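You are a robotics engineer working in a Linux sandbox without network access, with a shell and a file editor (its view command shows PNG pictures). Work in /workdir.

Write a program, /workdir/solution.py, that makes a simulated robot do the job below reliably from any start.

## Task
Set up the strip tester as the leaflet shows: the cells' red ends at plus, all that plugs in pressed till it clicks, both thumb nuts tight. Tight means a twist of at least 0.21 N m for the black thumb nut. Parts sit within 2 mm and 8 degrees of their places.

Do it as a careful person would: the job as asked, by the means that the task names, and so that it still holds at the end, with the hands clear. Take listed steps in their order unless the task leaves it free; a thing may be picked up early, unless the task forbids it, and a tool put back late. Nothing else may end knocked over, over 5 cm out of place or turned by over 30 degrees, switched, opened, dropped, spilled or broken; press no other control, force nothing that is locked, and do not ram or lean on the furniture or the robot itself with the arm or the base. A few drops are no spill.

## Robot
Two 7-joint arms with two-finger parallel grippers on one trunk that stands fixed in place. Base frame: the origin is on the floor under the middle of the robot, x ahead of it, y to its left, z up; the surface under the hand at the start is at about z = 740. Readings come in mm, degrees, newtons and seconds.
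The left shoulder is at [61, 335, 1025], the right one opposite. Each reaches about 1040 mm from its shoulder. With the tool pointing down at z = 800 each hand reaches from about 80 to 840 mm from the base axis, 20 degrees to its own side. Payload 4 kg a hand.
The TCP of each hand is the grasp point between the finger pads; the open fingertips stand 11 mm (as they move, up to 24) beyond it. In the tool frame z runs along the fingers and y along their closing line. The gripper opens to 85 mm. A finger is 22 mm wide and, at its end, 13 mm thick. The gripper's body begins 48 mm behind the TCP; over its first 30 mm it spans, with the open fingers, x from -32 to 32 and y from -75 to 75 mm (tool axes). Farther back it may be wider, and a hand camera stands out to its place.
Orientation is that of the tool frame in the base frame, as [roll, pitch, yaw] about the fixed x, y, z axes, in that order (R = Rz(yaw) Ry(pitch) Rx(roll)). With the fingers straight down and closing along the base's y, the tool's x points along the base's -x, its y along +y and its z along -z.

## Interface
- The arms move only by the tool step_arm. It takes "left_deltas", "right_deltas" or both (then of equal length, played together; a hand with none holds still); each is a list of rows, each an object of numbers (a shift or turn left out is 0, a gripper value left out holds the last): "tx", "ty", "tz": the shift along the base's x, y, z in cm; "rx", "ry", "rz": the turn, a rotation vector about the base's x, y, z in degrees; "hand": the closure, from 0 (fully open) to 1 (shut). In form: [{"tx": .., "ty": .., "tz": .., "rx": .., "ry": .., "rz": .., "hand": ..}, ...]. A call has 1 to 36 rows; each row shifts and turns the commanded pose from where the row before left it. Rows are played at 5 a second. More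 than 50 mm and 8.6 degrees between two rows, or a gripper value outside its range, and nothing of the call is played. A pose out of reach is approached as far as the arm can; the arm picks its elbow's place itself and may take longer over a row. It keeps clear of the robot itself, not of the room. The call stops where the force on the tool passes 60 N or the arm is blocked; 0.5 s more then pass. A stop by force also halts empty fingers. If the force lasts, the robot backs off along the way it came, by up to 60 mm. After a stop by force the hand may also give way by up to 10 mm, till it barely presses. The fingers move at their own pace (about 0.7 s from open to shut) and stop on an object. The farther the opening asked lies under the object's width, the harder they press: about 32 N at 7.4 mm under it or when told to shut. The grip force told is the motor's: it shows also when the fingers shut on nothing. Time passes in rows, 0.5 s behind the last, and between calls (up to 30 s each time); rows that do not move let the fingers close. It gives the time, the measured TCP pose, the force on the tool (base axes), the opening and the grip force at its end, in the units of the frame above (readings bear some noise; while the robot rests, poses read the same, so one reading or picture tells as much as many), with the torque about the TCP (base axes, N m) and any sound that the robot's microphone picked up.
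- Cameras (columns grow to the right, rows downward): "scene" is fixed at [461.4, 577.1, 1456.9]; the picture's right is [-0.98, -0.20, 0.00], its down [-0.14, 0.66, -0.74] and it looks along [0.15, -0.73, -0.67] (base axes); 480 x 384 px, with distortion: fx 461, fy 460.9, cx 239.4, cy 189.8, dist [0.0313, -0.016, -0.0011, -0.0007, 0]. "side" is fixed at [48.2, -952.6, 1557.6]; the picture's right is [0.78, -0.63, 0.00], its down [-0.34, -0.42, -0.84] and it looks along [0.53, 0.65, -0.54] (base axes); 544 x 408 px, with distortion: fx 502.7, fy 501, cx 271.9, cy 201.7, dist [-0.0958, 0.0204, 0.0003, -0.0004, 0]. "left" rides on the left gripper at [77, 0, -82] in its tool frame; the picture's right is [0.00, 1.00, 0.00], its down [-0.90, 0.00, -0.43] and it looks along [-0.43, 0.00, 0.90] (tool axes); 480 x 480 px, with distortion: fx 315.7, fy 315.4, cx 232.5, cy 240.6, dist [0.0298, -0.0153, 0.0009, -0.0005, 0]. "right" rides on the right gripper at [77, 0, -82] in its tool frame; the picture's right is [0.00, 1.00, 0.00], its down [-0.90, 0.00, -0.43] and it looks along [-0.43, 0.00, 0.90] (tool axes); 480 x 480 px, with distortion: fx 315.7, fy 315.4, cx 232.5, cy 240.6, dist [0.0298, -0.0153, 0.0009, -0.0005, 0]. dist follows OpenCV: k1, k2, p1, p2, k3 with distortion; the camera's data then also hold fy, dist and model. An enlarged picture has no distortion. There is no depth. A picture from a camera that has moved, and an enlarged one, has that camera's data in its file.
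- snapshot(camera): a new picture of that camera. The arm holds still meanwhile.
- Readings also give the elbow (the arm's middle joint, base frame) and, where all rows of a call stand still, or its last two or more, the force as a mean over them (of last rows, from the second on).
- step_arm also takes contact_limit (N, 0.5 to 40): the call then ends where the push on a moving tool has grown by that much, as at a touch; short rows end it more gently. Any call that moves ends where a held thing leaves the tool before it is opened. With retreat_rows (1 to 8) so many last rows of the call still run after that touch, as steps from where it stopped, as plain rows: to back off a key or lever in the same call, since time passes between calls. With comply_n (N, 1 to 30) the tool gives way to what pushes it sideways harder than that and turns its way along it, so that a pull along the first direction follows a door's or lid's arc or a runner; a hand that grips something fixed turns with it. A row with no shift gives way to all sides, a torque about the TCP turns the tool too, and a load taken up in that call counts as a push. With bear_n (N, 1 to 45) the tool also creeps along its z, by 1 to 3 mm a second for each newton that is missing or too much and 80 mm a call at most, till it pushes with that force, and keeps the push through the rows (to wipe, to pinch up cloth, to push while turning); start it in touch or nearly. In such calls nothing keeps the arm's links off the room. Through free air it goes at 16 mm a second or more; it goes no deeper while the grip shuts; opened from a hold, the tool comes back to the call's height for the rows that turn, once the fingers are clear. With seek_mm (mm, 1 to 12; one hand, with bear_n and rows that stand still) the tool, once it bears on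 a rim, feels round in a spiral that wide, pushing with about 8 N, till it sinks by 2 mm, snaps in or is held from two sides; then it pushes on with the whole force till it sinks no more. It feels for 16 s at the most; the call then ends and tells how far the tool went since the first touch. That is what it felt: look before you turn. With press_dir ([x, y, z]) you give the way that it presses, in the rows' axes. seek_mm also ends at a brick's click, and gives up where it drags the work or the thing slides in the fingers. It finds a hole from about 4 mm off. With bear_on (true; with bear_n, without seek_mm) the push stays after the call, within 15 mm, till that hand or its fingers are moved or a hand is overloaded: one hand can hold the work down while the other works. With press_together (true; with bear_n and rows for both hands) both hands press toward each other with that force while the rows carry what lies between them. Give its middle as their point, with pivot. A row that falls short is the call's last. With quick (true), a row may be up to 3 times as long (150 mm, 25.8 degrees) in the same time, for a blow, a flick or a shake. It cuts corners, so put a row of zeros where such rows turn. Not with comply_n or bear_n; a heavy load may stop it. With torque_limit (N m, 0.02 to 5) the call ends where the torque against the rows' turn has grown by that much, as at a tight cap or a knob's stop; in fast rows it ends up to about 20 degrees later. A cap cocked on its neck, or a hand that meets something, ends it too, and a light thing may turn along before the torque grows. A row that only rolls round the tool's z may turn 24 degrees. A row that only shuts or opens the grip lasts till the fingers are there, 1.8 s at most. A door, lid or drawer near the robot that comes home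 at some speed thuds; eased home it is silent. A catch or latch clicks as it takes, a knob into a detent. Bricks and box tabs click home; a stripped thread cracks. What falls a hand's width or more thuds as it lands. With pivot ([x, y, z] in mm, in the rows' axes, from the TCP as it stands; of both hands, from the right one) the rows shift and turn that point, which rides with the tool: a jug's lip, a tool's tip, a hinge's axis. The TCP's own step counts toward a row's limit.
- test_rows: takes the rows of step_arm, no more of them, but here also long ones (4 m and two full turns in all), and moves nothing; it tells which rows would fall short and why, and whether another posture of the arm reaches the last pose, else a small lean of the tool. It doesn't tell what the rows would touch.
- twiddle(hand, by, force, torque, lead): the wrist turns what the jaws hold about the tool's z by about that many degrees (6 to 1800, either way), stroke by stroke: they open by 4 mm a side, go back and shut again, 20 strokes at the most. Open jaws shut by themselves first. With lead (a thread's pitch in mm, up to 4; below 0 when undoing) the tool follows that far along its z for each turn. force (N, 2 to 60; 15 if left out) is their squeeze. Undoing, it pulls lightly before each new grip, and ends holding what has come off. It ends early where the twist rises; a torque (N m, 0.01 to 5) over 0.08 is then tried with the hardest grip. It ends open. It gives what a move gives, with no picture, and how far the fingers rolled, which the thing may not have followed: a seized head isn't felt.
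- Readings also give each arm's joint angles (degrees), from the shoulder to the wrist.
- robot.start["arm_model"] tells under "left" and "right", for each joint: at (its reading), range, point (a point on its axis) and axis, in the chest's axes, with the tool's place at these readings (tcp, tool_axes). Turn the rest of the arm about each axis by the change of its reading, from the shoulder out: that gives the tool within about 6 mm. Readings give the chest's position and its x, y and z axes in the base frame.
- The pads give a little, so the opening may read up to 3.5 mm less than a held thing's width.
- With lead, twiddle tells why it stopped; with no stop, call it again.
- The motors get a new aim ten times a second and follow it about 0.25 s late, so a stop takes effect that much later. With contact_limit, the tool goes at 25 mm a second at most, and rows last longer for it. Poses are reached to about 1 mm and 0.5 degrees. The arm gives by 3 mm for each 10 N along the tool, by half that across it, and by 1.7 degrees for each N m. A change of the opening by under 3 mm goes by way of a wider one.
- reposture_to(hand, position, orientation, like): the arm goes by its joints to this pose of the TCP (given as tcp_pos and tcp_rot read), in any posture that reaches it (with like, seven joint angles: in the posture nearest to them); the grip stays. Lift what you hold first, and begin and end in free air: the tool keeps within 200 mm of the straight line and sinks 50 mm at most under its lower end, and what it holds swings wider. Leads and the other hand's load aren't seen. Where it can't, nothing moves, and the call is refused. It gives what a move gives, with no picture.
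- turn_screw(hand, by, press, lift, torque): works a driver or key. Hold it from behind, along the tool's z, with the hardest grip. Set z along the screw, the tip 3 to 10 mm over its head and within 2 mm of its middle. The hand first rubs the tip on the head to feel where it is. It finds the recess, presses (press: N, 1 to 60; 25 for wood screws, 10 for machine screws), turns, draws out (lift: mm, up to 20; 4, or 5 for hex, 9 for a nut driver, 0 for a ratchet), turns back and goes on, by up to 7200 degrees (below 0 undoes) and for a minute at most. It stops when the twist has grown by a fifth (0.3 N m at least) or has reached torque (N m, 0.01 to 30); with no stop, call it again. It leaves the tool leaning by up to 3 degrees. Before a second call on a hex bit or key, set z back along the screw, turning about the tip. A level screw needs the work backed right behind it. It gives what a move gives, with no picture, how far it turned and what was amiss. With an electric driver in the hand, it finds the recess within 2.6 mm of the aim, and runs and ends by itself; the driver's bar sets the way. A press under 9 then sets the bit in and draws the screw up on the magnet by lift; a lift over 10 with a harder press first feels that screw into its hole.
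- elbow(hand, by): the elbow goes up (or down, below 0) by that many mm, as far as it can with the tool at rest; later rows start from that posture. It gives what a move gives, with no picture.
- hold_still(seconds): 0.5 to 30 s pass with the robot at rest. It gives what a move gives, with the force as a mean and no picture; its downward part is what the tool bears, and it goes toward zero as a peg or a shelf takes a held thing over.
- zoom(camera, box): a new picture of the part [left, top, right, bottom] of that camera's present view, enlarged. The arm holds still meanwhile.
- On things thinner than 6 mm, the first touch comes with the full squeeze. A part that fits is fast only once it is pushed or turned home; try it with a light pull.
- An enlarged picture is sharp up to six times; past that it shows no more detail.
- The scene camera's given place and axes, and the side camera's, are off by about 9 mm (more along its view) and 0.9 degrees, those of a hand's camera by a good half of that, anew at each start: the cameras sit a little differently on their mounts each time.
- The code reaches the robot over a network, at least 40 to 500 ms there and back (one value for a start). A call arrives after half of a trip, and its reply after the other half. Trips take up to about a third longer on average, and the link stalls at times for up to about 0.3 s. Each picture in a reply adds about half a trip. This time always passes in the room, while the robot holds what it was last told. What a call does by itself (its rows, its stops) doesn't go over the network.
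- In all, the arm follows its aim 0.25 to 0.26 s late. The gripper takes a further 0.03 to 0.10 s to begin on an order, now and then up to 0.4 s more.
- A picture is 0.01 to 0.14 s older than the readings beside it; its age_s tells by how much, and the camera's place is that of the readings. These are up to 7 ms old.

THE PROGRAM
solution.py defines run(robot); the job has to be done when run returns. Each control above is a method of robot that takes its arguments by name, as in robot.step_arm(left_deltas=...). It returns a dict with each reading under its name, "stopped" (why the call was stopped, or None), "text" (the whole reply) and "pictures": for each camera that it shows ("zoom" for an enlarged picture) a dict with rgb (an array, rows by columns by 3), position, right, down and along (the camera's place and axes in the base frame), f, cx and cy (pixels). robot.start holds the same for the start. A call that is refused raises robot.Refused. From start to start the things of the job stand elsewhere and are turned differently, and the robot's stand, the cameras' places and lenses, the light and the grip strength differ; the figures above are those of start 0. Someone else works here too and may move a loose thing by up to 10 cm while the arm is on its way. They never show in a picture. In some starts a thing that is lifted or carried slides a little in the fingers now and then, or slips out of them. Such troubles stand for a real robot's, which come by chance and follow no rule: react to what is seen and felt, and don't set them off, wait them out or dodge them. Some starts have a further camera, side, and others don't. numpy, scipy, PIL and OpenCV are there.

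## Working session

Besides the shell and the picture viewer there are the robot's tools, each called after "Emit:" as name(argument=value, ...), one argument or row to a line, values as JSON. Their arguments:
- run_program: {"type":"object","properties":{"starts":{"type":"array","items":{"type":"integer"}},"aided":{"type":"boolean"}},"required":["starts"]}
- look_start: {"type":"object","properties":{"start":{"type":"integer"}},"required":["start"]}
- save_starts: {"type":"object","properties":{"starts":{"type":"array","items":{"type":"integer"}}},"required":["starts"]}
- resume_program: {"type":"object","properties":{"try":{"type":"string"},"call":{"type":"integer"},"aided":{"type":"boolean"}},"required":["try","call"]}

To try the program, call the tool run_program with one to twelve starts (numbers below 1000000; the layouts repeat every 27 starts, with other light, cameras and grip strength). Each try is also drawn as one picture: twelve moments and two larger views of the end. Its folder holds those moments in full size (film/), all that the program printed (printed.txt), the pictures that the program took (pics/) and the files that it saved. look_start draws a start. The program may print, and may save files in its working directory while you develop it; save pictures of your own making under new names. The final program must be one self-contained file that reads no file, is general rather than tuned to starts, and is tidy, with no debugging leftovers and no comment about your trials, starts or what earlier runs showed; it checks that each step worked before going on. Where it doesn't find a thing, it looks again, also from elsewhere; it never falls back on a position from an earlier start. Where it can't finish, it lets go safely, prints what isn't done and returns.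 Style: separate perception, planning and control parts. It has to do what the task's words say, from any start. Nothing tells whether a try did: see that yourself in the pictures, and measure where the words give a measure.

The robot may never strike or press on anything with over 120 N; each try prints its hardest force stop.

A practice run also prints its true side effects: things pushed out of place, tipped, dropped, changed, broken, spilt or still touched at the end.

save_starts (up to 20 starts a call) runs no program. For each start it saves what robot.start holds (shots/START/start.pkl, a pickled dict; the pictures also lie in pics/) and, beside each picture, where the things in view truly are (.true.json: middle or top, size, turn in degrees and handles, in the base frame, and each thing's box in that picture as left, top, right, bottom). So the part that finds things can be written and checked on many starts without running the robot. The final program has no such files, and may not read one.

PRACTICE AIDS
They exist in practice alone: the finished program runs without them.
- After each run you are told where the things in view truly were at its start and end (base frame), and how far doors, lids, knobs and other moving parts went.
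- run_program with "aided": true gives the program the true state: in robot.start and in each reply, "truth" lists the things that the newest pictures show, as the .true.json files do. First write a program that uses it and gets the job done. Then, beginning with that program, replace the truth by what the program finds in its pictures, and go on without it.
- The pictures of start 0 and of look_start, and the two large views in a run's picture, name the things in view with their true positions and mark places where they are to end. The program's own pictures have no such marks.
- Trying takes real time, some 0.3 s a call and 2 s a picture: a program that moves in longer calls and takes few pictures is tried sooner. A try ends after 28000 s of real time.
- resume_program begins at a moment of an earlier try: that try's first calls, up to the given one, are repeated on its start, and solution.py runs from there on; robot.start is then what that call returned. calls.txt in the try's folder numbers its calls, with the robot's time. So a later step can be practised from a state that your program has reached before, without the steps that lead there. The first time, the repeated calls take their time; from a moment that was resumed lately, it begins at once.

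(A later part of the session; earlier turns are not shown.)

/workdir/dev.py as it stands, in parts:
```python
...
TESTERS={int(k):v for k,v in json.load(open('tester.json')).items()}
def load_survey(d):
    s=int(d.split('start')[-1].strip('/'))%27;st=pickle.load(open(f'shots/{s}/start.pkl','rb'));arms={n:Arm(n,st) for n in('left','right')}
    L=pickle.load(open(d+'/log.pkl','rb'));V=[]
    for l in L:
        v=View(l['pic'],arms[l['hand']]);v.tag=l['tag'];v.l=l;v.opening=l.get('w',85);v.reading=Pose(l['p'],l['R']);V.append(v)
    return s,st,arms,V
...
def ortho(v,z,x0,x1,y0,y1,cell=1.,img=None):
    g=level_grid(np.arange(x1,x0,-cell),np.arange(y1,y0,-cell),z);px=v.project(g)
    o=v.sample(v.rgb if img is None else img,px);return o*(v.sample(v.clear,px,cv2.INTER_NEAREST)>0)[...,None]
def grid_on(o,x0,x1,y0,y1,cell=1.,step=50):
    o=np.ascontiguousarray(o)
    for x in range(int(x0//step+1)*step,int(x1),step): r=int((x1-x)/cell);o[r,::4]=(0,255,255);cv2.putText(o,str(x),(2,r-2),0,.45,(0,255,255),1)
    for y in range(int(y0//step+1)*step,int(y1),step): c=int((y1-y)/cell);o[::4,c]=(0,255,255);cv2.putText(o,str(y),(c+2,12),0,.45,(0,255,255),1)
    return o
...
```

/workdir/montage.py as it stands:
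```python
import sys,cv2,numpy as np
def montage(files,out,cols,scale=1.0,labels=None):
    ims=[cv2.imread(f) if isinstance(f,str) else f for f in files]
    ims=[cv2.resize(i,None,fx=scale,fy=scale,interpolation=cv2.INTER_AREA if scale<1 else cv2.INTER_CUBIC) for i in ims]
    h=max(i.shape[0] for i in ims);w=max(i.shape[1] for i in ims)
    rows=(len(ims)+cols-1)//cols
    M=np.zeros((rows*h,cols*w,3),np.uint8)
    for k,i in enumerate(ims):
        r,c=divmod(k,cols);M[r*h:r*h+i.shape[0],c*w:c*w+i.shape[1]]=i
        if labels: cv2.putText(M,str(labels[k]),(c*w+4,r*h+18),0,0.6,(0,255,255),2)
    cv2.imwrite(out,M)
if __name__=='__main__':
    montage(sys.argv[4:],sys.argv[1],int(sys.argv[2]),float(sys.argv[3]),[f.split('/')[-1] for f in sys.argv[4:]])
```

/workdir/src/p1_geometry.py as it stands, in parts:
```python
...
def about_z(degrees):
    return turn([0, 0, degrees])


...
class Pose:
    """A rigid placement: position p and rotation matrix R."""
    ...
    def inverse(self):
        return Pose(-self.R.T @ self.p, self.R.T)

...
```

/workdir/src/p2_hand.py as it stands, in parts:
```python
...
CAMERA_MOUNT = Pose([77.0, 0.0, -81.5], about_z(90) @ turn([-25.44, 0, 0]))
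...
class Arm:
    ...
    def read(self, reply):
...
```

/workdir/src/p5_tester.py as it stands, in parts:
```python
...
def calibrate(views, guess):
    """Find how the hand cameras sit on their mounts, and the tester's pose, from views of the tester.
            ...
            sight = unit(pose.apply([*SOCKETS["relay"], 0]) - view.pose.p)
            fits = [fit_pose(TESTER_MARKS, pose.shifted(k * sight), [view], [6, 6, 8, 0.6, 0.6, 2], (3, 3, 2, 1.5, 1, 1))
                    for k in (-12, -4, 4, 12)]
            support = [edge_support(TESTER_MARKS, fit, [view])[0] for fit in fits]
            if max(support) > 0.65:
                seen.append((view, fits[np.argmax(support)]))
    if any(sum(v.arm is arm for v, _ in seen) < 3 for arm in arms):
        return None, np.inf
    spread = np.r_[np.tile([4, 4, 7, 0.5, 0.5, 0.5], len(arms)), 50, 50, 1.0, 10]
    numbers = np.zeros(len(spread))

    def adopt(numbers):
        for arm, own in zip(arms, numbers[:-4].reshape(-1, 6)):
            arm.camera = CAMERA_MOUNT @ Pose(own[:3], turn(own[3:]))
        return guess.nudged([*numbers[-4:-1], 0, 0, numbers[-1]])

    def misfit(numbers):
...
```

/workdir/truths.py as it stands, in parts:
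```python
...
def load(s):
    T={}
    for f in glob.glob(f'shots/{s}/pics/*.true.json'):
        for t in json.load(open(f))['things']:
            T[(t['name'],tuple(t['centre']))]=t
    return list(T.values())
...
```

Emit:
run_program(
  starts=[27,28,29,30,31,32,34,35,36,37,38,39],
)

```text
start 27: the program ran to its end; ended at 51 s after 39 calls; force stops 0; side effects: none; picture: runs/014_start27/film.png
truly, at the start (base frame, mm): white end stop middle [778.0, 214.0, 756.0], turned 156.0 degrees; spacer sleeve middle [532.0, -312.0, 756.0], turned -16.0 degrees; white end stop middle [782.0, 99.0, 756.0], turned 6.0 degrees; spacer sleeve middle [761.0, -411.0, 756.0], turned -145.0 degrees; sample strip middle [580.0, -132.0, 750.0], turned -176.0 degrees; clear press plate middle [635.0, 50.0, 756.0], turned -90.0 degrees; brown probe block middle [571.0, 96.0, 752.0], turned 136.0 degrees; brown probe block middle [529.0, 0.0, 752.0], turned 50.0 degrees; brown probe block middle [548.0, 45.0, 752.0], turned -94.0 degrees; brown probe block middle [722.0, 116.0, 752.0], turned -39.0 degrees; brown probe block middle [699.0, 205.0, 752.0], turned -53.0 degrees; brown probe block middle [562.0, -81.0, 752.0], turned 69.0 degrees; black thumb nut middle [743.0, -295.0, 747.0], turned -114.0 degrees; black thumb nut middle [664.0, -395.0, 747.0], turned 160.0 degrees; teal round cell middle [532.0, -234.0, 747.0], turned -21.0 degrees; teal round cell middle [660.0, -255.0, 749.0], turned -39.0 degrees
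truly, at the end (base frame, mm): white end stop middle [778.0, 214.0, 756.0], turned 156.0 degrees; spacer sleeve middle [532.0, -312.0, 756.0], turned -16.0 degrees; white end stop middle [782.0, 99.0, 756.0], turned 6.0 degrees; spacer sleeve middle [761.0, -411.0, 756.0], turned -145.0 degrees; sample strip middle [580.0, -132.0, 750.0], turned -176.0 degrees; clear press plate middle [635.0, 50.0, 756.0], turned -90.0 degrees; brown probe block middle [571.0, 96.0, 752.0], turned 136.0 degrees; brown probe block middle [529.0, 0.0, 752.0], turned 50.0 degrees; brown probe block middle [548.0, 45.0, 752.0], turned -94.0 degrees; brown probe block middle [722.0, 116.0, 752.0], turned -39.0 degrees; brown probe block middle [699.0, 205.0, 752.0], turned -53.0 degrees; brown probe block middle [562.0, -81.0, 752.0], turned 69.0 degrees; black thumb nut middle [743.0, -295.0, 747.0], turned -114.0 degrees; black thumb nut middle [664.0, -395.0, 747.0], turned 160.0 degrees; teal round cell middle [532.0, -234.0, 747.0], turned -21.0 degrees; teal round cell middle [660.0, -255.0, 749.0], turned -39.0 degrees

start 28: the program ran to its end; ended at 46 s after 39 calls; force stops 0; side effects: none; picture: runs/014_start28/film.png
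truly, at the start (base frame, mm): white end stop middle [659.0, 312.0, 756.0], turned -8.0 degrees; spacer sleeve middle [504.0, 147.0, 756.0], turned -71.0 degrees; white end stop middle [707.0, 456.0, 756.0], turned -101.0 degrees; spacer sleeve middle [772.0, -248.0, 756.0], turned -101.0 degrees; sample strip middle [585.0, 35.0, 755.0], turned -90.0 degrees; clear press plate middle [591.0, 297.0, 756.0], turned -94.0 degrees; brown probe block middle [712.0, 401.0, 752.0], turned -159.0 degrees; brown probe block middle [534.0, 107.0, 752.0], turned -72.0 degrees; brown probe block middle [482.0, 9.0, 752.0], turned 40.0 degrees; brown probe block middle [522.0, 189.0, 752.0], turned 92.0 degrees; brown probe block middle [638.0, -29.0, 752.0], turned -8.0 degrees; brown probe block middle [483.0, 71.0, 752.0], turned 135.0 degrees; black thumb nut middle [803.0, -113.0, 747.0], turned -171.0 degrees; black thumb nut middle [913.0, -181.0, 747.0], turned -97.0 degrees; teal round cell middle [577.0, -73.0, 751.0], turned -3.0 degrees; teal round cell middle [677.0, -119.0, 747.0], turned 47.0 degrees
truly, at the end (base frame, mm): white end stop middle [659.0, 312.0, 756.0], turned -8.0 degrees; spacer sleeve middle [504.0, 147.0, 756.0], turned -71.0 degrees; white end stop middle [707.0, 456.0, 756.0], turned -101.0 degrees; spacer sleeve middle [772.0, -248.0, 756.0], turned -101.0 degrees; sample strip middle [585.0, 35.0, 755.0], turned -90.0 degrees; clear press plate middle [591.0, 297.0, 756.0], turned -94.0 degrees; brown probe block middle [712.0, 401.0, 752.0], turned -159.0 degrees; brown probe block middle [534.0, 107.0, 752.0], turned -72.0 degrees; brown probe block middle [482.0, 9.0, 752.0], turned 40.0 degrees; brown probe block middle [522.0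, 189.0, 752.0], turned 92.0 degrees; brown probe block middle [638.0, -29.0, 752.0], turned -8.0 degrees; brown probe block middle [483.0, 71.0, 752.0], turned 135.0 degrees; black thumb nut middle [803.0, -113.0, 747.0], turned -171.0 degrees; black thumb nut middle [913.0, -181.0, 747.0], turned -97.0 degrees; teal round cell middle [577.0, -73.0, 751.0], turned -3.0 degrees; teal round cell middle [677.0, -119.0, 747.0], turned 47.0 degrees

start 29: the program ran to its end; ended at 46 s after 39 calls; force stops 0; side effects: none; picture: runs/014_start29/film.png
truly, at the start (base frame, mm): white end stop middle [684.0, 283.0, 756.0], turned 134.0 degrees; spacer sleeve middle [640.0, -369.0, 756.0], turned 141.0 degrees; white end stop middle [731.0, 160.0, 756.0], turned -82.0 degrees; spacer sleeve middle [701.0, -349.0, 756.0], turned -20.0 degrees; sample strip middle [616.0, -151.0, 745.0], turned 88.0 degrees; clear press plate middle [585.0, 100.0, 756.0], turned -90.0 degrees; brown probe block middle [744.0, 239.0, 752.0], turned -66.0 degrees; brown probe block middle [511.0, 95.0, 752.0], turned -126.0 degrees; brown probe block middle [519.0, 2.0, 752.0], turned -21.0 degrees; brown probe block middle [469.0, 39.0, 752.0], turned -96.0 degrees; brown probe block middle [486.0, 217.0, 752.0], turned -136.0 degrees; brown probe block middle [487.0, -122.0, 752.0], turned 12.0 degrees; black thumb nut middle [767.0, -227.0, 747.0], turned -20.0 degrees; black thumb nut middle [794.0, -289.0, 747.0], turned -91.0 degrees; teal round cell middle [550.0, -255.0, 751.0], turned -90.0 degrees; teal round cell middle [686.0, -227.0, 747.0], turned -139.0 degrees
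truly, at the end (base frame, mm): white end stop middle [684.0, 283.0, 756.0], turned 134.0 degrees; spacer sleeve middle [640.0, -369.0, 756.0], turned 141.0 degrees; white end stop middle [731.0, 160.0, 756.0], turned -82.0 degrees; spacer sleeve middle [701.0, -349.0, 756.0], turned -20.0 degrees; sample strip middle [616.0, -151.0, 745.0], turned 88.0 degrees; clear press plate middle [585.0, 100.0, 756.0], turned -90.0 degrees; brown probe block middle [744.0, 239.0, 752.0], turned -66.0 degrees; brown probe block middle [511.0, 95.0, 752.0], turned -126.0 degrees; brown probe block middle [519.0, 2.0, 752.0], turned -21.0 degrees; brown probe block middle [469.0, 39.0, 752.0], turned -96.0 degrees; brown probe block middle [486.0, 217.0, 752.0], turned -136.0 degrees; brown probe block middle [487.0, -122.0, 752.0], turned 12.0 degrees; black thumb nut middle [767.0, -227.0, 747.0], turned -20.0 degrees; black thumb nut middle [794.0, -289.0, 747.0], turned -91.0 degrees; teal round cell middle [550.0, -255.0, 751.0], turned -90.0 degrees; teal round cell middle [686.0, -227.0, 747.0], turned -139.0 degrees

start 30: the program ran to its end; ended at 52 s after 39 calls; force stops 0; side effects: none; picture: runs/014_start30/film.png
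truly, at the start (base frame, mm): white end stop middle [600.0, 193.0, 756.0], turned -113.0 degrees; spacer sleeve middle [734.0, -309.0, 756.0], turned 50.0 degrees; white end stop middle [642.0, 137.0, 756.0], turned 87.0 degrees; spacer sleeve middle [637.0, -259.0, 756.0], turned -72.0 degrees; sample strip middle [482.0, -116.0, 755.0], turned -89.0 degrees; clear press plate middle [485.0, 100.0, 756.0], turned -90.0 degrees; brown probe block middle [668.0, 241.0, 752.0], turned -28.0 degrees; brown probe block middle [370.0, 231.0, 752.0], turned 69.0 degrees; brown probe block middle [362.0, 115.0, 752.0], turned -69.0 degrees; brown probe block middle [411.0, -95.0, 752.0], turned -96.0 degrees; brown probe block middle [426.0, 234.0, 752.0], turned -151.0 degrees; brown probe block middle [400.0, -9.0, 752.0], turned -103.0 degrees; black thumb nut middle [622.0, -304.0, 747.0], turned -170.0 degrees; black thumb nut middle [644.0, -400.0, 747.0], turned -164.0 degrees; teal round cell middle [476.0, -360.0, 747.0], turned -91.0 degrees; teal round cell middle [454.0, -247.0, 751.0], turned -179.0 degrees
truly, at the end (base frame, mm): white end stop middle [600.0, 193.0, 756.0], turned -113.0 degrees; spacer sleeve middle [734.0, -309.0, 756.0], turned 50.0 degrees; white end stop middle [642.0, 137.0, 756.0], turned 87.0 degrees; spacer sleeve middle [637.0, -259.0, 756.0], turned -72.0 degrees; sample strip middle [482.0, -116.0, 755.0], turned -89.0 degrees; clear press plate middle [485.0, 100.0, 756.0], turned -90.0 degrees; brown probe block middle [668.0, 241.0, 752.0], turned -28.0 degrees; brown probe block middle [370.0, 231.0, 752.0], turned 69.0 degrees; brown probe block middle [362.0, 115.0, 752.0], turned -69.0 degrees; brown probe block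 middle [411.0, -95.0, 752.0], turned -96.0 degrees; brown probe block middle [426.0, 234.0, 752.0], turned -151.0 degrees; brown probe block middle [400.0, -9.0, 752.0], turned -103.0 degrees; black thumb nut middle [622.0, -304.0, 747.0], turned -170.0 degrees; black thumb nut middle [644.0, -400.0, 747.0], turned -164.0 degrees; teal round cell middle [476.0, -360.0, 747.0], turned -91.0 degrees; teal round cell middle [454.0, -247.0, 751.0], turned -179.0 degrees

start 31: the program ran to its end; ended at 51 s after 39 calls; force stops 0; side effects: none; picture: runs/014_start31/film.png
truly, at the start (base frame, mm): white end stop middle [418.0, 40.0, 756.0], turned 139.0 degrees; spacer sleeve middle [633.0, -254.0, 756.0], turned 92.0 degrees; white end stop middle [673.0, 264.0, 756.0], turned -53.0 degrees; spacer sleeve middle [538.0, -51.0, 756.0], turned -69.0 degrees; sample strip middle [483.0, -61.0, 755.0], turned -90.0 degrees; clear press plate middle [485.0, 150.0, 756.0], turned -90.0 degrees; brown probe block middle [410.0, 247.0, 752.0], turned -56.0 degrees; brown probe block middle [544.0, 234.0, 752.0], turned -67.0 degrees; brown probe block middle [600.0, 284.0, 752.0], turned -51.0 degrees; brown probe block middle [421.0, 109.0, 752.0], turned 148.0 degrees; brown probe block middle [372.0, 112.0, 752.0], turned -90.0 degrees; brown probe block middle [603.0, 197.0, 752.0], turned 55.0 degrees; black thumb nut middle [692.0, -217.0, 747.0], turned 4.0 degrees; black thumb nut middle [781.0, -233.0, 747.0], turned 176.0 degrees; teal round cell middle [389.0, -194.0, 747.0], turned 138.0 degrees; teal round cell middle [620.0, -185.0, 747.0], turned 103.0 degrees
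truly, at the end (base frame, mm): white end stop middle [418.0, 40.0, 756.0], turned 139.0 degrees; spacer sleeve middle [633.0, -254.0, 756.0], turned 92.0 degrees; white end stop middle [673.0, 264.0, 756.0], turned -53.0 degrees; spacer sleeve middle [538.0, -51.0, 756.0], turned -69.0 degrees; sample strip middle [483.0, -61.0, 755.0], turned -90.0 degrees; clear press plate middle [485.0, 150.0, 756.0], turned -90.0 degrees; brown probe block middle [410.0, 247.0, 752.0], turned -56.0 degrees; brown probe block middle [544.0, 234.0, 752.0], turned -67.0 degrees; brown probe block middle [600.0, 284.0, 752.0], turned -51.0 degrees; brown probe block middle [421.0, 109.0, 752.0], turned 148.0 degrees; brown probe block middle [372.0, 112.0, 752.0], turned -90.0 degrees; brown probe block middle [603.0, 197.0, 752.0], turned 55.0 degrees; black thumb nut middle [692.0, -217.0, 747.0], turned 4.0 degrees; black thumb nut middle [781.0, -233.0, 747.0], turned 176.0 degrees; teal round cell middle [389.0, -194.0, 747.0], turned 138.0 degrees; teal round cell middle [620.0, -185.0, 747.0], turned 103.0 degrees

start 32: the program ran to its end; ended at 53 s after 39 calls; force stops 0; side effects: none; picture: runs/014_start32/film.png
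truly, at the start (base frame, mm): white end stop middle [617.0, 288.0, 756.0], turned -64.0 degrees; spacer sleeve middle [603.0, -317.0, 756.0], turned -161.0 degrees; white end stop middle [697.0, 232.0, 756.0], turned -52.0 degrees; spacer sleeve middle [534.0, -294.0, 756.0], turned 109.0 degrees; sample strip middle [485.0, -65.0, 755.0], turned -90.0 degrees; clear press plate middle [485.0, 150.0, 756.0], turned -90.0 degrees; brown probe block middle [548.0, 272.0, 752.0], turned -60.0 degrees; brown probe block middle [370.0, 160.0, 752.0], turned 3.0 degrees; brown probe block middle [573.0, 201.0, 752.0], turned -169.0 degrees; brown probe block middle [391.0, 73.0, 752.0], turned -81.0 degrees; brown probe block middle [438.0, 85.0, 752.0], turned -3.0 degrees; brown probe block middle [402.0, -56.0, 752.0], turned -107.0 degrees; black thumb nut middle [662.0, -255.0, 747.0], turned 120.0 degrees; black thumb nut middle [715.0, -264.0, 747.0], turned -16.0 degrees; teal round cell middle [450.0, -205.0, 751.0], turned -90.0 degrees; teal round cell middle [572.0, -153.0, 747.0], turned -145.0 degrees
truly, at the end (base frame, mm): white end stop middle [617.0, 288.0, 756.0], turned -64.0 degrees; spacer sleeve middle [603.0, -317.0, 756.0], turned -161.0 degrees; white end stop middle [697.0, 232.0, 756.0], turned -52.0 degrees; spacer sleeve middle [534.0, -294.0, 756.0], turned 109.0 degrees; sample strip middle [485.0, -65.0, 755.0], turned -90.0 degrees; clear press plate middle [485.0, 150.0, 756.0], turned -90.0 degrees; brown probe block middle [548.0, 272.0, 752.0], turned -60.0 degrees; brown probe block middle [370.0, 160.0, 752.0], turned 3.0 degrees; brown probe block middle [573.0, 201.0, 752.0], turned -169.0 degrees; brown probe block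 middle [391.0, 73.0, 752.0], turned -81.0 degrees; brown probe block middle [438.0, 85.0, 752.0], turned -3.0 degrees; brown probe block middle [402.0, -56.0, 752.0], turned -107.0 degrees; black thumb nut middle [662.0, -255.0, 747.0], turned 120.0 degrees; black thumb nut middle [715.0, -264.0, 747.0], turned -16.0 degrees; teal round cell middle [450.0, -205.0, 751.0], turned -90.0 degrees; teal round cell middle [572.0, -153.0, 747.0], turned -145.0 degrees

start 34: the program ran to its end; ended at 50 s after 39 calls; force stops 0; side effects: none; picture: runs/014_start34/film.png
truly, at the start (base frame, mm): white end stop middle [575.0, 386.0, 756.0], turned -26.0 degrees; spacer sleeve middle [420.0, 24.0, 756.0], turned -126.0 degrees; white end stop middle [402.0, 256.0, 756.0], turned 180.0 degrees; spacer sleeve middle [480.0, -259.0, 756.0], turned -90.0 degrees; sample strip middle [485.0, -15.0, 755.0], turned -90.0 degrees; clear press plate middle [504.0, 230.0, 755.0], turned 90.0 degrees; brown probe block middle [436.0, -71.0, 752.0], turned 1.0 degrees; brown probe block middle [386.0, -30.0, 752.0], turned 68.0 degrees; brown probe block middle [575.0, 262.0, 752.0], turned -114.0 degrees; brown probe block middle [438.0, 346.0, 752.0], turned 125.0 degrees; brown probe block middle [372.0, -87.0, 752.0], turned 152.0 degrees; brown probe block middle [415.0, 87.0, 752.0], turned -176.0 degrees; black thumb nut middle [643.0, -157.0, 747.0], turned -94.0 degrees; black thumb nut middle [731.0, -120.0, 747.0], turned 88.0 degrees; teal round cell middle [385.0, -181.0, 747.0], turned 13.0 degrees; teal round cell middle [533.0, -149.0, 750.0], turned 16.0 degrees
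truly, at the end (base frame, mm): white end stop middle [575.0, 386.0, 756.0], turned -26.0 degrees; spacer sleeve middle [420.0, 24.0, 756.0], turned -126.0 degrees; white end stop middle [402.0, 256.0, 756.0], turned 180.0 degrees; spacer sleeve middle [480.0, -259.0, 756.0], turned -90.0 degrees; sample strip middle [485.0, -15.0, 755.0], turned -90.0 degrees; clear press plate middle [504.0, 230.0, 755.0], turned 90.0 degrees; brown probe block middle [436.0, -71.0, 752.0], turned 1.0 degrees; brown probe block middle [386.0, -30.0, 752.0], turned 68.0 degrees; brown probe block middle [575.0, 262.0, 752.0], turned -114.0 degrees; brown probe block middle [438.0, 346.0, 752.0], turned 125.0 degrees; brown probe block middle [372.0, -87.0, 752.0], turned 152.0 degrees; brown probe block middle [415.0, 87.0, 752.0], turned -176.0 degrees; black thumb nut middle [643.0, -157.0, 747.0], turned -94.0 degrees; black thumb nut middle [731.0, -120.0, 747.0], turned 88.0 degrees; teal round cell middle [385.0, -181.0, 747.0], turned 13.0 degrees; teal round cell middle [533.0, -149.0, 750.0], turned 16.0 degrees

start 35: the program ran to its end; ended at 54 s after 39 calls; force stops 0; side effects: none; picture: runs/014_start35/film.png
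truly, at the start (base frame, mm): white end stop middle [605.0, 230.0, 756.0], turned 51.0 degrees; spacer sleeve middle [676.0, -413.0, 756.0], turned 172.0 degrees; white end stop middle [684.0, 163.0, 756.0], turned 11.0 degrees; spacer sleeve middle [639.0, -244.0, 756.0], turned 81.0 degrees; sample strip middle [535.0, -107.0, 755.0], turned -92.0 degrees; clear press plate middle [535.0, 100.0, 756.0], turned -90.0 degrees; brown probe block middle [454.0, 248.0, 752.0], turned -86.0 degrees; brown probe block middle [786.0, 251.0, 752.0], turned -52.0 degrees; brown probe block middle [465.0, -33.0, 752.0], turned 169.0 degrees; brown probe block middle [474.0, 154.0, 752.0], turned 72.0 degrees; brown probe block middle [421.0, 34.0, 752.0], turned 118.0 degrees; brown probe block middle [444.0, -325.0, 752.0], turned -120.0 degrees; black thumb nut middle [764.0, -253.0, 747.0], turned -7.0 degrees; black thumb nut middle [678.0, -346.0, 747.0], turned -45.0 degrees; teal round cell middle [500.0, -255.0, 751.0], turned -90.0 degrees; teal round cell middle [598.0, -271.0, 747.0], turned -82.0 degrees
truly, at the end (base frame, mm): white end stop middle [605.0, 230.0, 756.0], turned 51.0 degrees; spacer sleeve middle [676.0, -413.0, 756.0], turned 172.0 degrees; white end stop middle [684.0, 163.0, 756.0], turned 11.0 degrees; spacer sleeve middle [639.0, -244.0, 756.0], turned 81.0 degrees; sample strip middle [535.0, -107.0, 755.0], turned -92.0 degrees; clear press plate middle [535.0, 100.0, 756.0], turned -90.0 degrees; brown probe block middle [454.0, 248.0, 752.0], turned -86.0 degrees; brown probe block middle [786.0, 251.0, 752.0], turned -52.0 degrees; brown probe block middle [465.0, -33.0, 752.0], turned 169.0 degrees; brown probe block middle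 [474.0, 154.0, 752.0], turned 72.0 degrees; brown probe block middle [421.0, 34.0, 752.0], turned 118.0 degrees; brown probe block middle [444.0, -325.0, 752.0], turned -120.0 degrees; black thumb nut middle [764.0, -253.0, 747.0], turned -7.0 degrees; black thumb nut middle [678.0, -346.0, 747.0], turned -45.0 degrees; teal round cell middle [500.0, -255.0, 751.0], turned -90.0 degrees; teal round cell middle [598.0, -271.0, 747.0], turned -82.0 degrees

start 36: the program ran to its end; ended at 59 s after 39 calls; force stops 0; side effects: none; picture: runs/014_start36/film.png
truly, at the start (base frame, mm): white end stop middle [421.0, 149.0, 756.0], turned 145.0 degrees; spacer sleeve middle [598.0, -134.0, 756.0], turned 83.0 degrees; white end stop middle [636.0, 361.0, 756.0], turned 155.0 degrees; spacer sleeve middle [600.0, -198.0, 756.0], turned -159.0 degrees; sample strip middle [461.0, -66.0, 752.0], turned 30.0 degrees; clear press plate middle [485.0, 200.0, 756.0], turned -90.0 degrees; brown probe block middle [706.0, 223.0, 752.0], turned -100.0 degrees; brown probe block middle [425.0, 303.0, 752.0], turned -17.0 degrees; brown probe block middle [399.0, 250.0, 752.0], turned -102.0 degrees; brown probe block middle [348.0, 55.0, 752.0], turned 1.0 degrees; brown probe block middle [409.0, 92.0, 752.0], turned 71.0 degrees; brown probe block middle [536.0, 138.0, 752.0], turned -17.0 degrees; black thumb nut middle [733.0, -133.0, 747.0], turned 57.0 degrees; black thumb nut middle [605.0, -244.0, 747.0], turned 0.0 degrees; teal round cell middle [450.0, -155.0, 751.0], turned -90.0 degrees; teal round cell middle [665.0, -167.0, 747.0], turned 7.0 degrees
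truly, at the end (base frame, mm): white end stop middle [421.0, 149.0, 756.0], turned 145.0 degrees; spacer sleeve middle [598.0, -134.0, 756.0], turned 83.0 degrees; white end stop middle [636.0, 361.0, 756.0], turned 155.0 degrees; spacer sleeve middle [600.0, -198.0, 756.0], turned -159.0 degrees; sample strip middle [461.0, -66.0, 752.0], turned 30.0 degrees; clear press plate middle [485.0, 200.0, 756.0], turned -90.0 degrees; brown probe block middle [706.0, 223.0, 752.0], turned -100.0 degrees; brown probe block middle [425.0, 303.0, 752.0], turned -17.0 degrees; brown probe block middle [399.0, 250.0, 752.0], turned -102.0 degrees; brown probe block middle [348.0, 55.0, 752.0], turned 1.0 degrees; brown probe block middle [409.0, 92.0, 752.0], turned 71.0 degrees; brown probe block middle [536.0, 138.0, 752.0], turned -17.0 degrees; black thumb nut middle [733.0, -133.0, 747.0], turned 57.0 degrees; black thumb nut middle [605.0, -244.0, 747.0], turned 0.0 degrees; teal round cell middle [450.0, -155.0, 751.0], turned -90.0 degrees; teal round cell middle [665.0, -167.0, 747.0], turned 7.0 degrees

start 37: the program ran to its end; ended at 60 s after 39 calls; force stops 0; side effects: none; picture: runs/014_start37/film.png
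truly, at the start (base frame, mm): white end stop middle [813.0, 245.0, 756.0], turned 37.0 degrees; spacer sleeve middle [730.0, -245.0, 756.0], turned -70.0 degrees; white end stop middle [493.0, 234.0, 756.0], turned -64.0 degrees; spacer sleeve middle [772.0, -348.0, 756.0], turned 110.0 degrees; sample strip middle [585.0, -115.0, 755.0], turned -90.0 degrees; clear press plate middle [585.0, 100.0, 756.0], turned -90.0 degrees; brown probe block middle [522.0, 91.0, 752.0], turned -93.0 degrees; brown probe block middle [527.0, -56.0, 752.0], turned 167.0 degrees; brown probe block middle [641.0, 173.0, 752.0], turned -3.0 degrees; brown probe block middle [751.0, 210.0, 752.0], turned -33.0 degrees; brown probe block middle [632.0, -131.0, 752.0], turned 65.0 degrees; brown probe block middle [490.0, -278.0, 752.0], turned 19.0 degrees; black thumb nut middle [677.0, -242.0, 747.0], turned 26.0 degrees; black thumb nut middle [727.0, -310.0, 747.0], turned 93.0 degrees; teal round cell middle [550.0, -255.0, 751.0], turned -90.0 degrees; teal round cell middle [600.0, -255.0, 751.0], turned -90.0 degrees
truly, at the end (base frame, mm): white end stop middle [813.0, 245.0, 756.0], turned 37.0 degrees; spacer sleeve middle [730.0, -245.0, 756.0], turned -70.0 degrees; white end stop middle [493.0, 234.0, 756.0], turned -64.0 degrees; spacer sleeve middle [772.0, -348.0, 756.0], turned 110.0 degrees; sample strip middle [585.0, -115.0, 755.0], turned -90.0 degrees; clear press plate middle [585.0, 100.0, 756.0], turned -90.0 degrees; brown probe block middle [522.0, 91.0, 752.0], turned -93.0 degrees; brown probe block middle [527.0, -56.0, 752.0], turned 167.0 degrees; brown probe block middle [641.0, 173.0, 752.0], turned -3.0 degrees; brown probe block middle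 [751.0, 210.0, 752.0], turned -33.0 degrees; brown probe block middle [632.0, -131.0, 752.0], turned 65.0 degrees; brown probe block middle [490.0, -278.0, 752.0], turned 19.0 degrees; black thumb nut middle [677.0, -242.0, 747.0], turned 26.0 degrees; black thumb nut middle [727.0, -310.0, 747.0], turned 93.0 degrees; teal round cell middle [550.0, -255.0, 751.0], turned -90.0 degrees; teal round cell middle [600.0, -255.0, 751.0], turned -90.0 degrees

start 38: the program ran to its end; ended at 53 s after 39 calls; force stops 0; side effects: none; picture: runs/014_start38/film.png
truly, at the start (base frame, mm): white end stop middle [712.0, 131.0, 756.0], turned -176.0 degrees; spacer sleeve middle [485.0, -198.0, 756.0], turned -76.0 degrees; white end stop middle [945.0, 147.0, 756.0], turned -44.0 degrees; spacer sleeve middle [797.0, -286.0, 756.0], turned 57.0 degrees; sample strip middle [564.0, -131.0, 753.0], turned -5.0 degrees; clear press plate middle [585.0, 61.0, 756.0], turned -91.0 degrees; brown probe block middle [492.0, 135.0, 752.0], turned 122.0 degrees; brown probe block middle [499.0, -54.0, 752.0], turned -59.0 degrees; brown probe block middle [635.0, 11.0, 752.0], turned -179.0 degrees; brown probe block middle [523.0, 33.0, 752.0], turned 8.0 degrees; brown probe block middle [631.0, -188.0, 752.0], turned -71.0 degrees; brown probe block middle [462.0, -103.0, 752.0], turned 143.0 degrees; black thumb nut middle [751.0, -331.0, 747.0], turned 85.0 degrees; black thumb nut middle [692.0, -288.0, 747.0], turned 100.0 degrees; teal round cell middle [491.0, -317.0, 747.0], turned -123.0 degrees; teal round cell middle [600.0, -305.0, 751.0], turned -90.0 degrees
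truly, at the end (base frame, mm): white end stop middle [712.0, 131.0, 756.0], turned -176.0 degrees; spacer sleeve middle [485.0, -198.0, 756.0], turned -76.0 degrees; white end stop middle [945.0, 147.0, 756.0], turned -44.0 degrees; spacer sleeve middle [797.0, -286.0, 756.0], turned 57.0 degrees; sample strip middle [564.0, -131.0, 753.0], turned -5.0 degrees; clear press plate middle [585.0, 61.0, 756.0], turned -91.0 degrees; brown probe block middle [492.0, 135.0, 752.0], turned 122.0 degrees; brown probe block middle [499.0, -54.0, 752.0], turned -59.0 degrees; brown probe block middle [635.0, 11.0, 752.0], turned -179.0 degrees; brown probe block middle [523.0, 33.0, 752.0], turned 8.0 degrees; brown probe block middle [631.0, -188.0, 752.0], turned -71.0 degrees; brown probe block middle [462.0, -103.0, 752.0], turned 143.0 degrees; black thumb nut middle [751.0, -331.0, 747.0], turned 85.0 degrees; black thumb nut middle [692.0, -288.0, 747.0], turned 100.0 degrees; teal round cell middle [491.0, -317.0, 747.0], turned -123.0 degrees; teal round cell middle [600.0, -305.0, 751.0], turned -90.0 degrees

start 39: the program ran to its end; ended at 50 s after 39 calls; force stops 0; side effects: none; picture: runs/014_start39/film.png
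truly, at the start (base frame, mm): white end stop middle [638.0, 318.0, 756.0], turned 6.0 degrees; spacer sleeve middle [494.0, -362.0, 756.0], turned -156.0 degrees; white end stop middle [726.0, 234.0, 756.0], turned 35.0 degrees; spacer sleeve middle [535.0, -78.0, 756.0], turned 167.0 degrees; sample strip middle [485.0, -125.0, 755.0], turned -89.0 degrees; clear press plate middle [485.0, 100.0, 756.0], turned -90.0 degrees; brown probe block middle [421.0, 187.0, 752.0], turned -138.0 degrees; brown probe block middle [539.0, 266.0, 752.0], turned 41.0 degrees; brown probe block middle [634.0, 162.0, 752.0], turned 31.0 degrees; brown probe block middle [400.0, 9.0, 752.0], turned -167.0 degrees; brown probe block middle [389.0, 96.0, 752.0], turned 159.0 degrees; brown probe block middle [375.0, -43.0, 752.0], turned 42.0 degrees; black thumb nut middle [556.0, -229.0, 747.0], turned -160.0 degrees; black thumb nut middle [635.0, -323.0, 747.0], turned -93.0 degrees; teal round cell middle [402.0, -209.0, 747.0], turned -70.0 degrees; teal round cell middle [500.0, -255.0, 751.0], turned -90.0 degrees
truly, at the end (base frame, mm): white end stop middle [638.0, 318.0, 756.0], turned 6.0 degrees; spacer sleeve middle [494.0, -362.0, 756.0], turned -156.0 degrees; white end stop middle [726.0, 234.0, 756.0], turned 35.0 degrees; spacer sleeve middle [535.0, -78.0, 756.0], turned 167.0 degrees; sample strip middle [485.0, -125.0, 755.0], turned -89.0 degrees; clear press plate middle [485.0, 100.0, 756.0], turned -90.0 degrees; brown probe block middle [421.0, 187.0, 752.0], turned -138.0 degrees; brown probe block middle [539.0, 266.0, 752.0], turned 41.0 degrees; brown probe block middle [634.0, 162.0, 752.0], turned 31.0 degrees; brown probe block middle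 [400.0, 9.0, 752.0], turned -167.0 degrees; brown probe block middle [389.0, 96.0, 752.0], turned 159.0 degrees; brown probe block middle [375.0, -43.0, 752.0], turned 42.0 degrees; black thumb nut middle [556.0, -229.0, 747.0], turned -160.0 degrees; black thumb nut middle [635.0, -323.0, 747.0], turned -93.0 degrees; teal round cell middle [402.0, -209.0, 747.0], turned -70.0 degrees; teal round cell middle [500.0, -255.0, 751.0], turned -90.0 degrees
```

```bash
cd /workdir && sed -i 's/50, 50, 1.0, 10\]/50, 50, 0.05, 10]/' src/p5_tester.py && mkdir -p cal && cat > t_cal2.py <<'E'
exec(open('dev.py').read())
import sys
for d in sys.argv[1:]:
    s,st,arms,V=load_survey(d);t0=time.time()
    g=Pose([TESTERS[s][0]+3,TESTERS[s][1]-3,774],about_z(2))
    T,m=calibrate([v for v in V if v.tag!='scout'],g)
    print(s,T.p-[*TESTERS[s],774],round(T.heading,3),round(m,3),round(time.time()-t0,1),[(CAMERA_MOUNT.inverse()@a.camera).p for a in arms.values()],flush=True)
    for v in V: v.cache={}
    pickle.dump((s,T,arms,V),open(f'cal/{s}.pkl','wb'))
E
export OMP_NUM_THREADS=1 OPENBLAS_NUM_THREADS=1; python3 t_cal2.py runs/014_start2? runs/014_start3[0-2] > /tmp/a & python3 t_cal2.py runs/014_start3[4-9] runs/013_start33; wait; cat /tmp/a; rm cal*.pkl
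cat > t_mos.py <<'E'
exec(open('dev.py').read())
import sys
out=[]
for k in sys.argv[1:]:
    s,T,arms,V=pickle.load(open(f'cal/{k}.pkl','rb'))
    x0,x1,y0,y1=T.p[0]-320,T.p[0]+240,T.p[1]-480,T.p[1]+480
    O=np.array([ortho(v,752,x0,x1,y0,y1,1.8).astype('f4') for v in V if v.tag=='survey']);O[O.sum(-1)==0]=np.nan
    M=np.nan_to_num(np.nanmedian(O,0)).astype('u1');out.append(M[:,:,::-1])
montage(out,'v/a.png',3,1,sys.argv[1:])
E
python3 t_mos.py 0 1 2 3 4 5 6 7 8 9 10 12 2>/dev/null
```

```text
7 [ 0.16 -0.32 -1.52] -0.059 0.145 6.5 [array([-2.22, -3.15, -0.37]), array([ 0.41,  1.04, -1.82])]
8 [ 0.42  0.28 -1.47] 0.034 0.164 6.4 [array([-0.13, -2.65, -0.62]), array([-0.39,  0.71, 11.61])]
9 [ 0.21  0.05 -0.7 ] 0.02 0.137 5.8 [array([-0.54, -4.86,  1.07]), array([1.8 , 0.73, 0.93])]
0 [ 0.    0.44 -0.17] 0.066 0.166 5.5 [array([-1.9 ,  4.84, -6.29]), array([-1.7 ,  4.22,  1.1 ])]
1 [ 0.04  0.15 -0.17] 0.048 0.197 6.0 [array([-4.05,  2.  ,  4.71]), array([1.73, 2.58, 6.  ])]
2 [ 0.38 -0.11 -0.05] 0.044 0.16 6.0 [array([ 2.96, -2.06, -3.49]), array([ 3.15,  3.11, 12.79])]
Traceback (most recent call last):
  File "/workdir/t_cal2.py", line 7, in <module>
    print(s,T.p-[*TESTERS[s],774],round(T.heading,3),round(m,3),round(time.time()-t0,1),[(CAMERA_MOUNT.inverse()@a.camera).p for a in arms.values()],flush=True)
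            ^^^
AttributeError: 'NoneType' object has no attribute 'p'
Traceback (most recent call last):
  File "/workdir/t_cal2.py", line 7, in <module>
    print(s,T.p-[*TESTERS[s],774],round(T.heading,3),round(m,3),round(time.time()-t0,1),[(CAMERA_MOUNT.inverse()@a.camera).p for a in arms.values()],flush=True)
            ^^^
AttributeError: 'NoneType' object has no attribute 'p'
```

View /workdir/v/a.png

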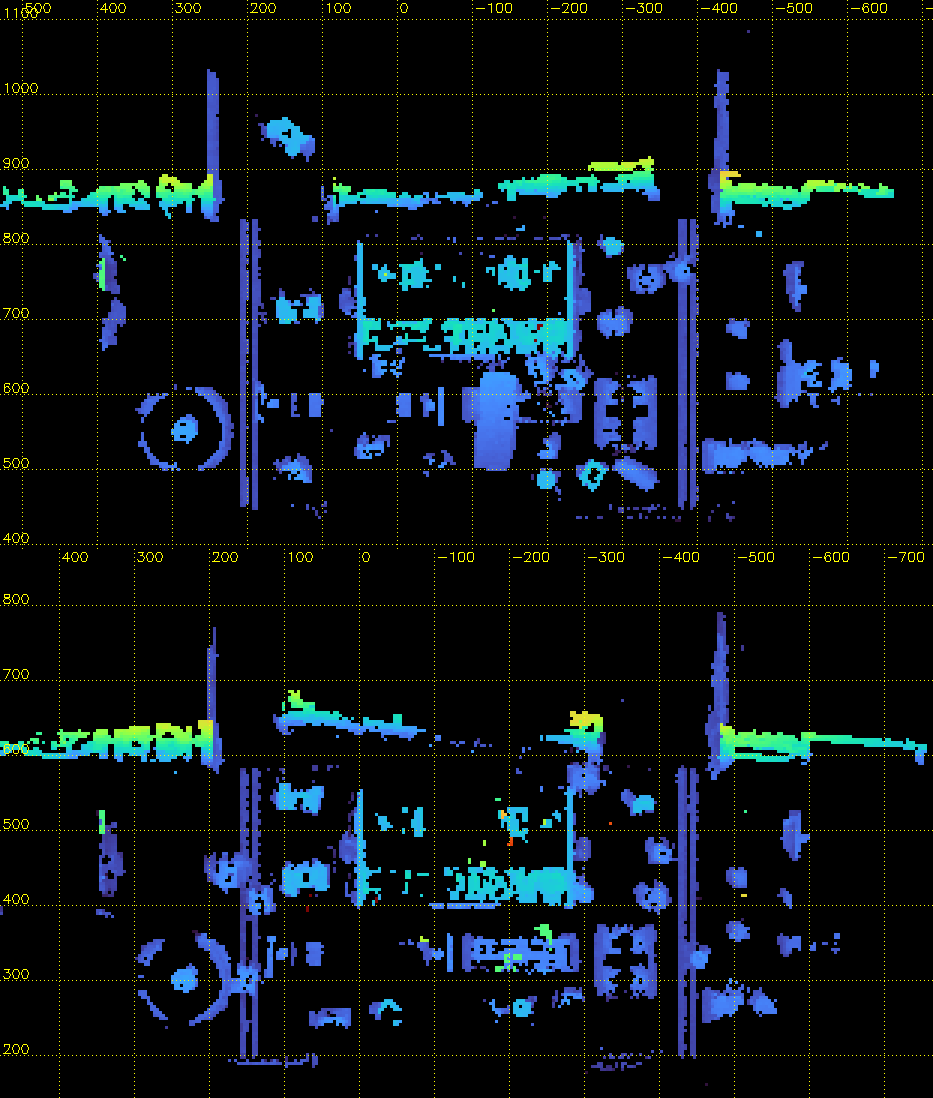

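```bash
cd /workdir && python3 - <<'E'
exec(open('dev.py').read())
s,T,arms,V=pickle.load(open('cal/2.pkl','rb'))
s,T1,arms,V1=pickle.load(open('cal/0.pkl','rb'))
o=[]
for v,t in [(V[3],T),(V[12],T),(V1[3],T1),(V1[12],T1)]:
    o.append(grid_on((255*(ortho(v,774,t.p[0]-95,t.p[0]+95,t.p[1]-170,t.p[1]+170,.42)[:,:,::-1]/255)**.8).astype('u1'),-95,95,-170,170,.42,50))
montage(o,'v/a.png',2)
E
```

```text
(no output)
```

View /workdir/v/a.png

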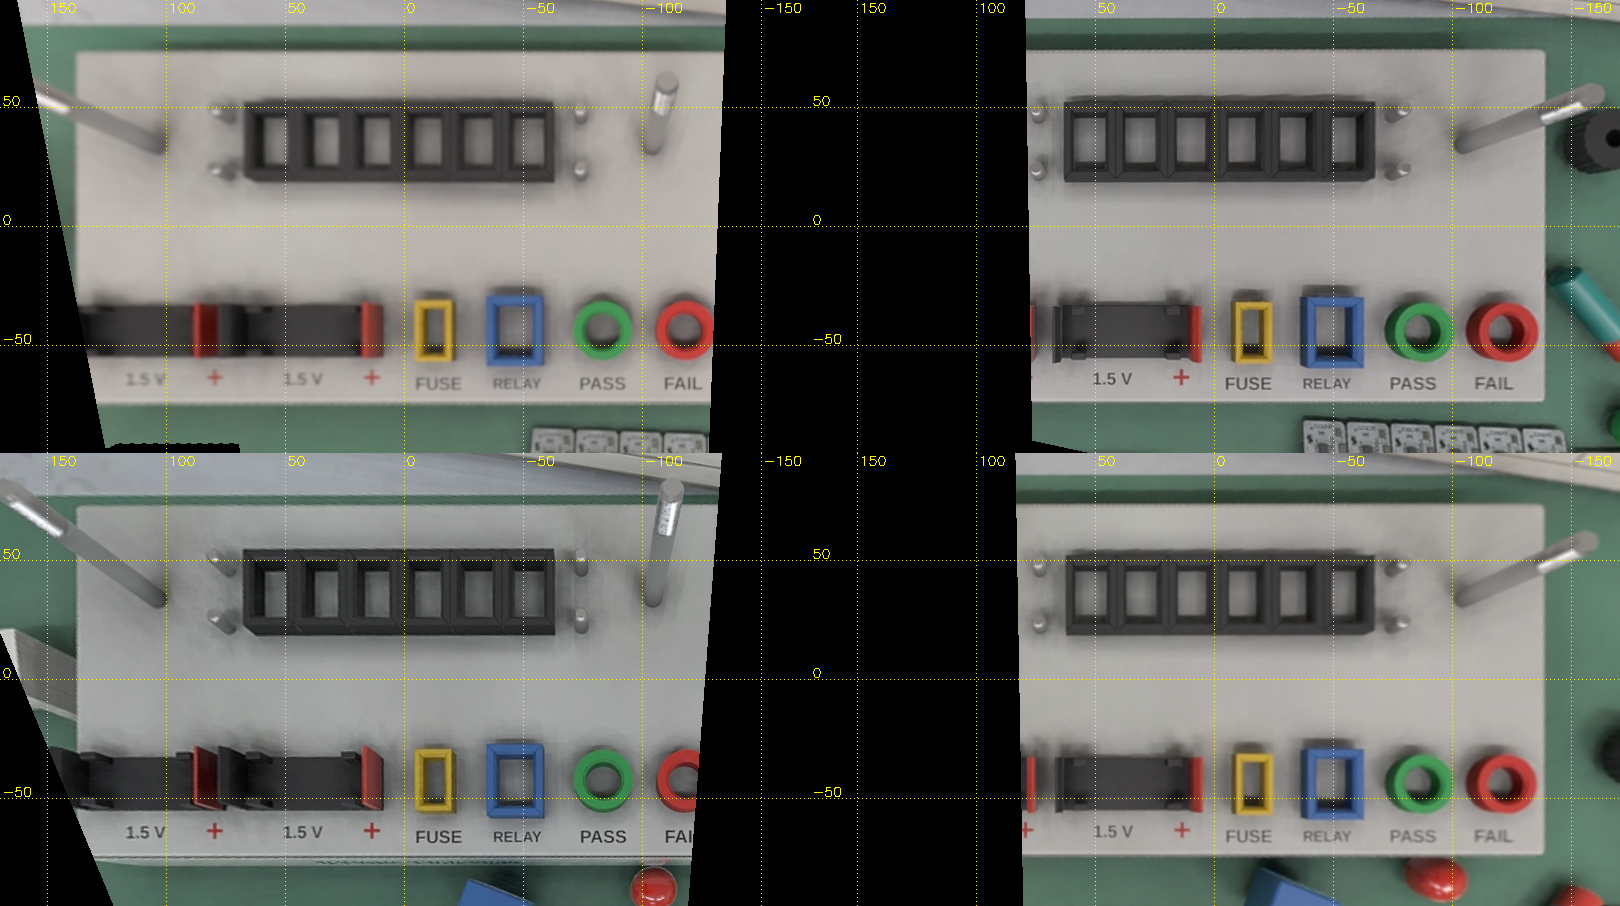

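```bash
cd /workdir && python3 - <<'E'
import pickle,glob
for d in sorted(glob.glob('runs/00[89]*')+glob.glob('runs/01[012]*')):
    try: L=pickle.load(open(d+'/log.pkl','rb'));print(d,[(i,l['tag']) for i,l in enumerate(L)])
    except Exception as e: print(d,e)
E
cat t_d2.py | head -40
```

```text
runs/008_start4 [(0, 'pre'), (1, 'above'), (2, 'held'), (3, 'side'), (4, 'side'), (5, 'side'), (6, 'slot'), (7, 'in'), (8, 'after'), (9, 'above'), (10, 'held'), (11, 'slot'), (12, 'in'), (13, 'after'), (14, 'above'), (15, 'held'), (16, 'slot'), (17, 'in'), (18, 'after')]
runs/009_start4 [(0, 'held block'), (1, 'above block'), (2, 'in block'), (3, 'after block'), (4, 'held block'), (5, 'above block'), (6, 'in block'), (7, 'after block'), (8, 'held block'), (9, 'above block'), (10, 'in block'), (11, 'after block'), (12, 'held stop'), (13, 'above stop'), (14, 'in stop'), (15, 'after stop'), (16, 'held stop'), (17, 'above stop'), (18, 'in stop'), (19, 'after stop'), (20, 'held strip'), (21, 'above strip'), (22, 'in strip'), (23, 'after strip'), (24, 'held sleeve'), (25, 'above sleeve'), (26, 'in sleeve'), (27, 'after sleeve'), (28, 'held sleeve'), (29, 'above sleeve'), (30, 'in sleeve'), (31, 'after sleeve'), (32, 'held plate'), (33, 'above plate'), (34, 'in plate'), (35, 'after plate')]
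runs/010_start4 [(0, 'find stop'), (1, 'held stop'), (2, 'above stop'), (3, 'in stop'), (4, 'after stop'), (5, 'held stop'), (6, 'above stop'), (7, 'in stop'), (8, 'after stop'), (9, 'held strip'), (10, 'above strip'), (11, 'in strip'), (12, 'after strip'), (13, 'held sleeve'), (14, 'above sleeve'), (15, 'in sleeve'), (16, 'held sleeve'), (17, 'above sleeve'), (18, 'in sleeve'), (19, 'find plate'), (20, 'held plate'), (21, 'above plate'), (22, 'in plate'), (23, 'plate on'), (24, 'held nut'), (25, 'above nut'), (26, 'in nut')]
runs/011_start4 [(0, 'held stop'), (1, 'above stop'), (2, 'in stop'), (3, 'after stop'), (4, 'held stop'), (5, 'above stop'), (6, 'in stop'), (7, 'after stop'), (8, 'held sleeve'), (9, 'above sleeve'), (10, 'in sleeve'), (11, 'held strip'), (12, 'above strip'), (13, 'in strip'), (14, 'after strip'), (15, 'held sleeve'), (16, 'above sleeve'), (17, 'in sleeve'), (18, 'find plate'), (19, 'held plate'), (20, 'above plate'), (21, 'in plate'), (22, 'plate on'), (23, 'held nut'), (24, 'above nut'), (25, 'in nut'), (26, 'twiddled'), (27, 'twiddled'), (28, 'twiddled')]
runs/012_start4 [(0, 'find cell'), (1, 'held cell'), (2, 'above cell'), (3, 'in cell'), (4, 'cell in'), (5, 'cell after'), (6, 'blob'), (7, 'blob'), (8, 'held relay'), (9, 'side'), (10, 'side'), (11, 'above relay'), (12, 'in relay'), (13, 'after'), (14, 'blob'), (15, 'blob'), (16, 'held fuse'), (17, 'side'), (18, 'side'), (19, 'above fuse'), (20, 'in fuse'), (21, 'after'), (22, 'blob'), (23, 'blob'), (24, 'held red'), (25, 'side'), (26, 'side'), (27, 'above red'), (28, 'in red'), (29, 'after')]
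exec(open('dev.py').read())
V=pickle.load(open('v0.pkl','rb'));from truths import load
for t in load(0):print(t['name'],t['centre'],t['yaw'],t['tilt'],t['foot_top_z'])
ims=[]
def do(name,make,x0,P,yaw,spread,rad=28,ps=(5,5,0,0,0,9),reaches=(3,2,1.5,1,.7,.5)):
    pose=Pose([*P,740],about_z(yaw));c=pose.raised(15).p
    vs=[v for v in V if v.shows(np.array([c+[a,b,0] for a in(-12,12) for b in(-12,12)])).all()]
    vs.sort(key=lambda v:-v.scale(c));vs=vs[:14]
    x,pose,r=fit_dims(make,x0,pose,vs,spread,reaches,ps);print(name,len(vs),x,pose.p,round(pose.heading,1),round(r,2))
    vs2=vs[:3]+sorted(vs[3:],key=lambda v:abs(unit(v.pose.p-c)[2]))[:3]
    k=[crop(v,[(make(x),pose)],c,rad) for v in vs2];ims.extend(k+[0*k[0]]*(6-len(k)))
SP=40
def B(x): return Shape([box(x[0],x[1],(x[2],x[3]))],spacing=1.37)
do('relay',B,[28,20,8,34],(677,-125),70,[2,2,3,4])
do('fuse',B,[22,12,8,30],(549,-181),-30,[2,2,3,4])
def Lp(x): return Shape([lathe([(x[0],x[1]),(x[0],x[2])]+[(x[0]*np.cos(a),x[2]+x[3]*np.sin(a)) for a in np.radians([20,40,60,80])],sides=24)],spacing=9,creases=False)
do('red',Lp,[10,8,20,10],(682,-199),0,[1,3,3,3],ps=(5,5,0,0,0,0))
do('green',Lp,[10,8,20,10],(716,-360),0,[1,3,3,3],ps=(5,5,0,0,0,0))
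do('block',B,[18,30,8,22],(563,-84),68,[1,1,2,2])
montage(ims,'v/a.png',6)
```

```bash
cd /workdir && python3 - <<'E'
import pickle,numpy as np
from montage import montage
G=lambda d:pickle.load(open(f'runs/{d}_start4/log.pkl','rb'))
S={'008':[3,5],'011':[0,3,7,11,14,8,19,20,22,23,28],'012':[1,4,9,17,25,29,0]}
o=[];t=[]
for d,I in S.items():
    L=G(d)
    for i in I:o.append((255*(L[i]['pic']['rgb'][:,:,::-1]/255.)**.8).astype('u1'));t.append(f"{d}.{i} {L[i]['tag']}")
montage(o,'v/a.png',5,.72,t)
E
```

```text
(no output)
```

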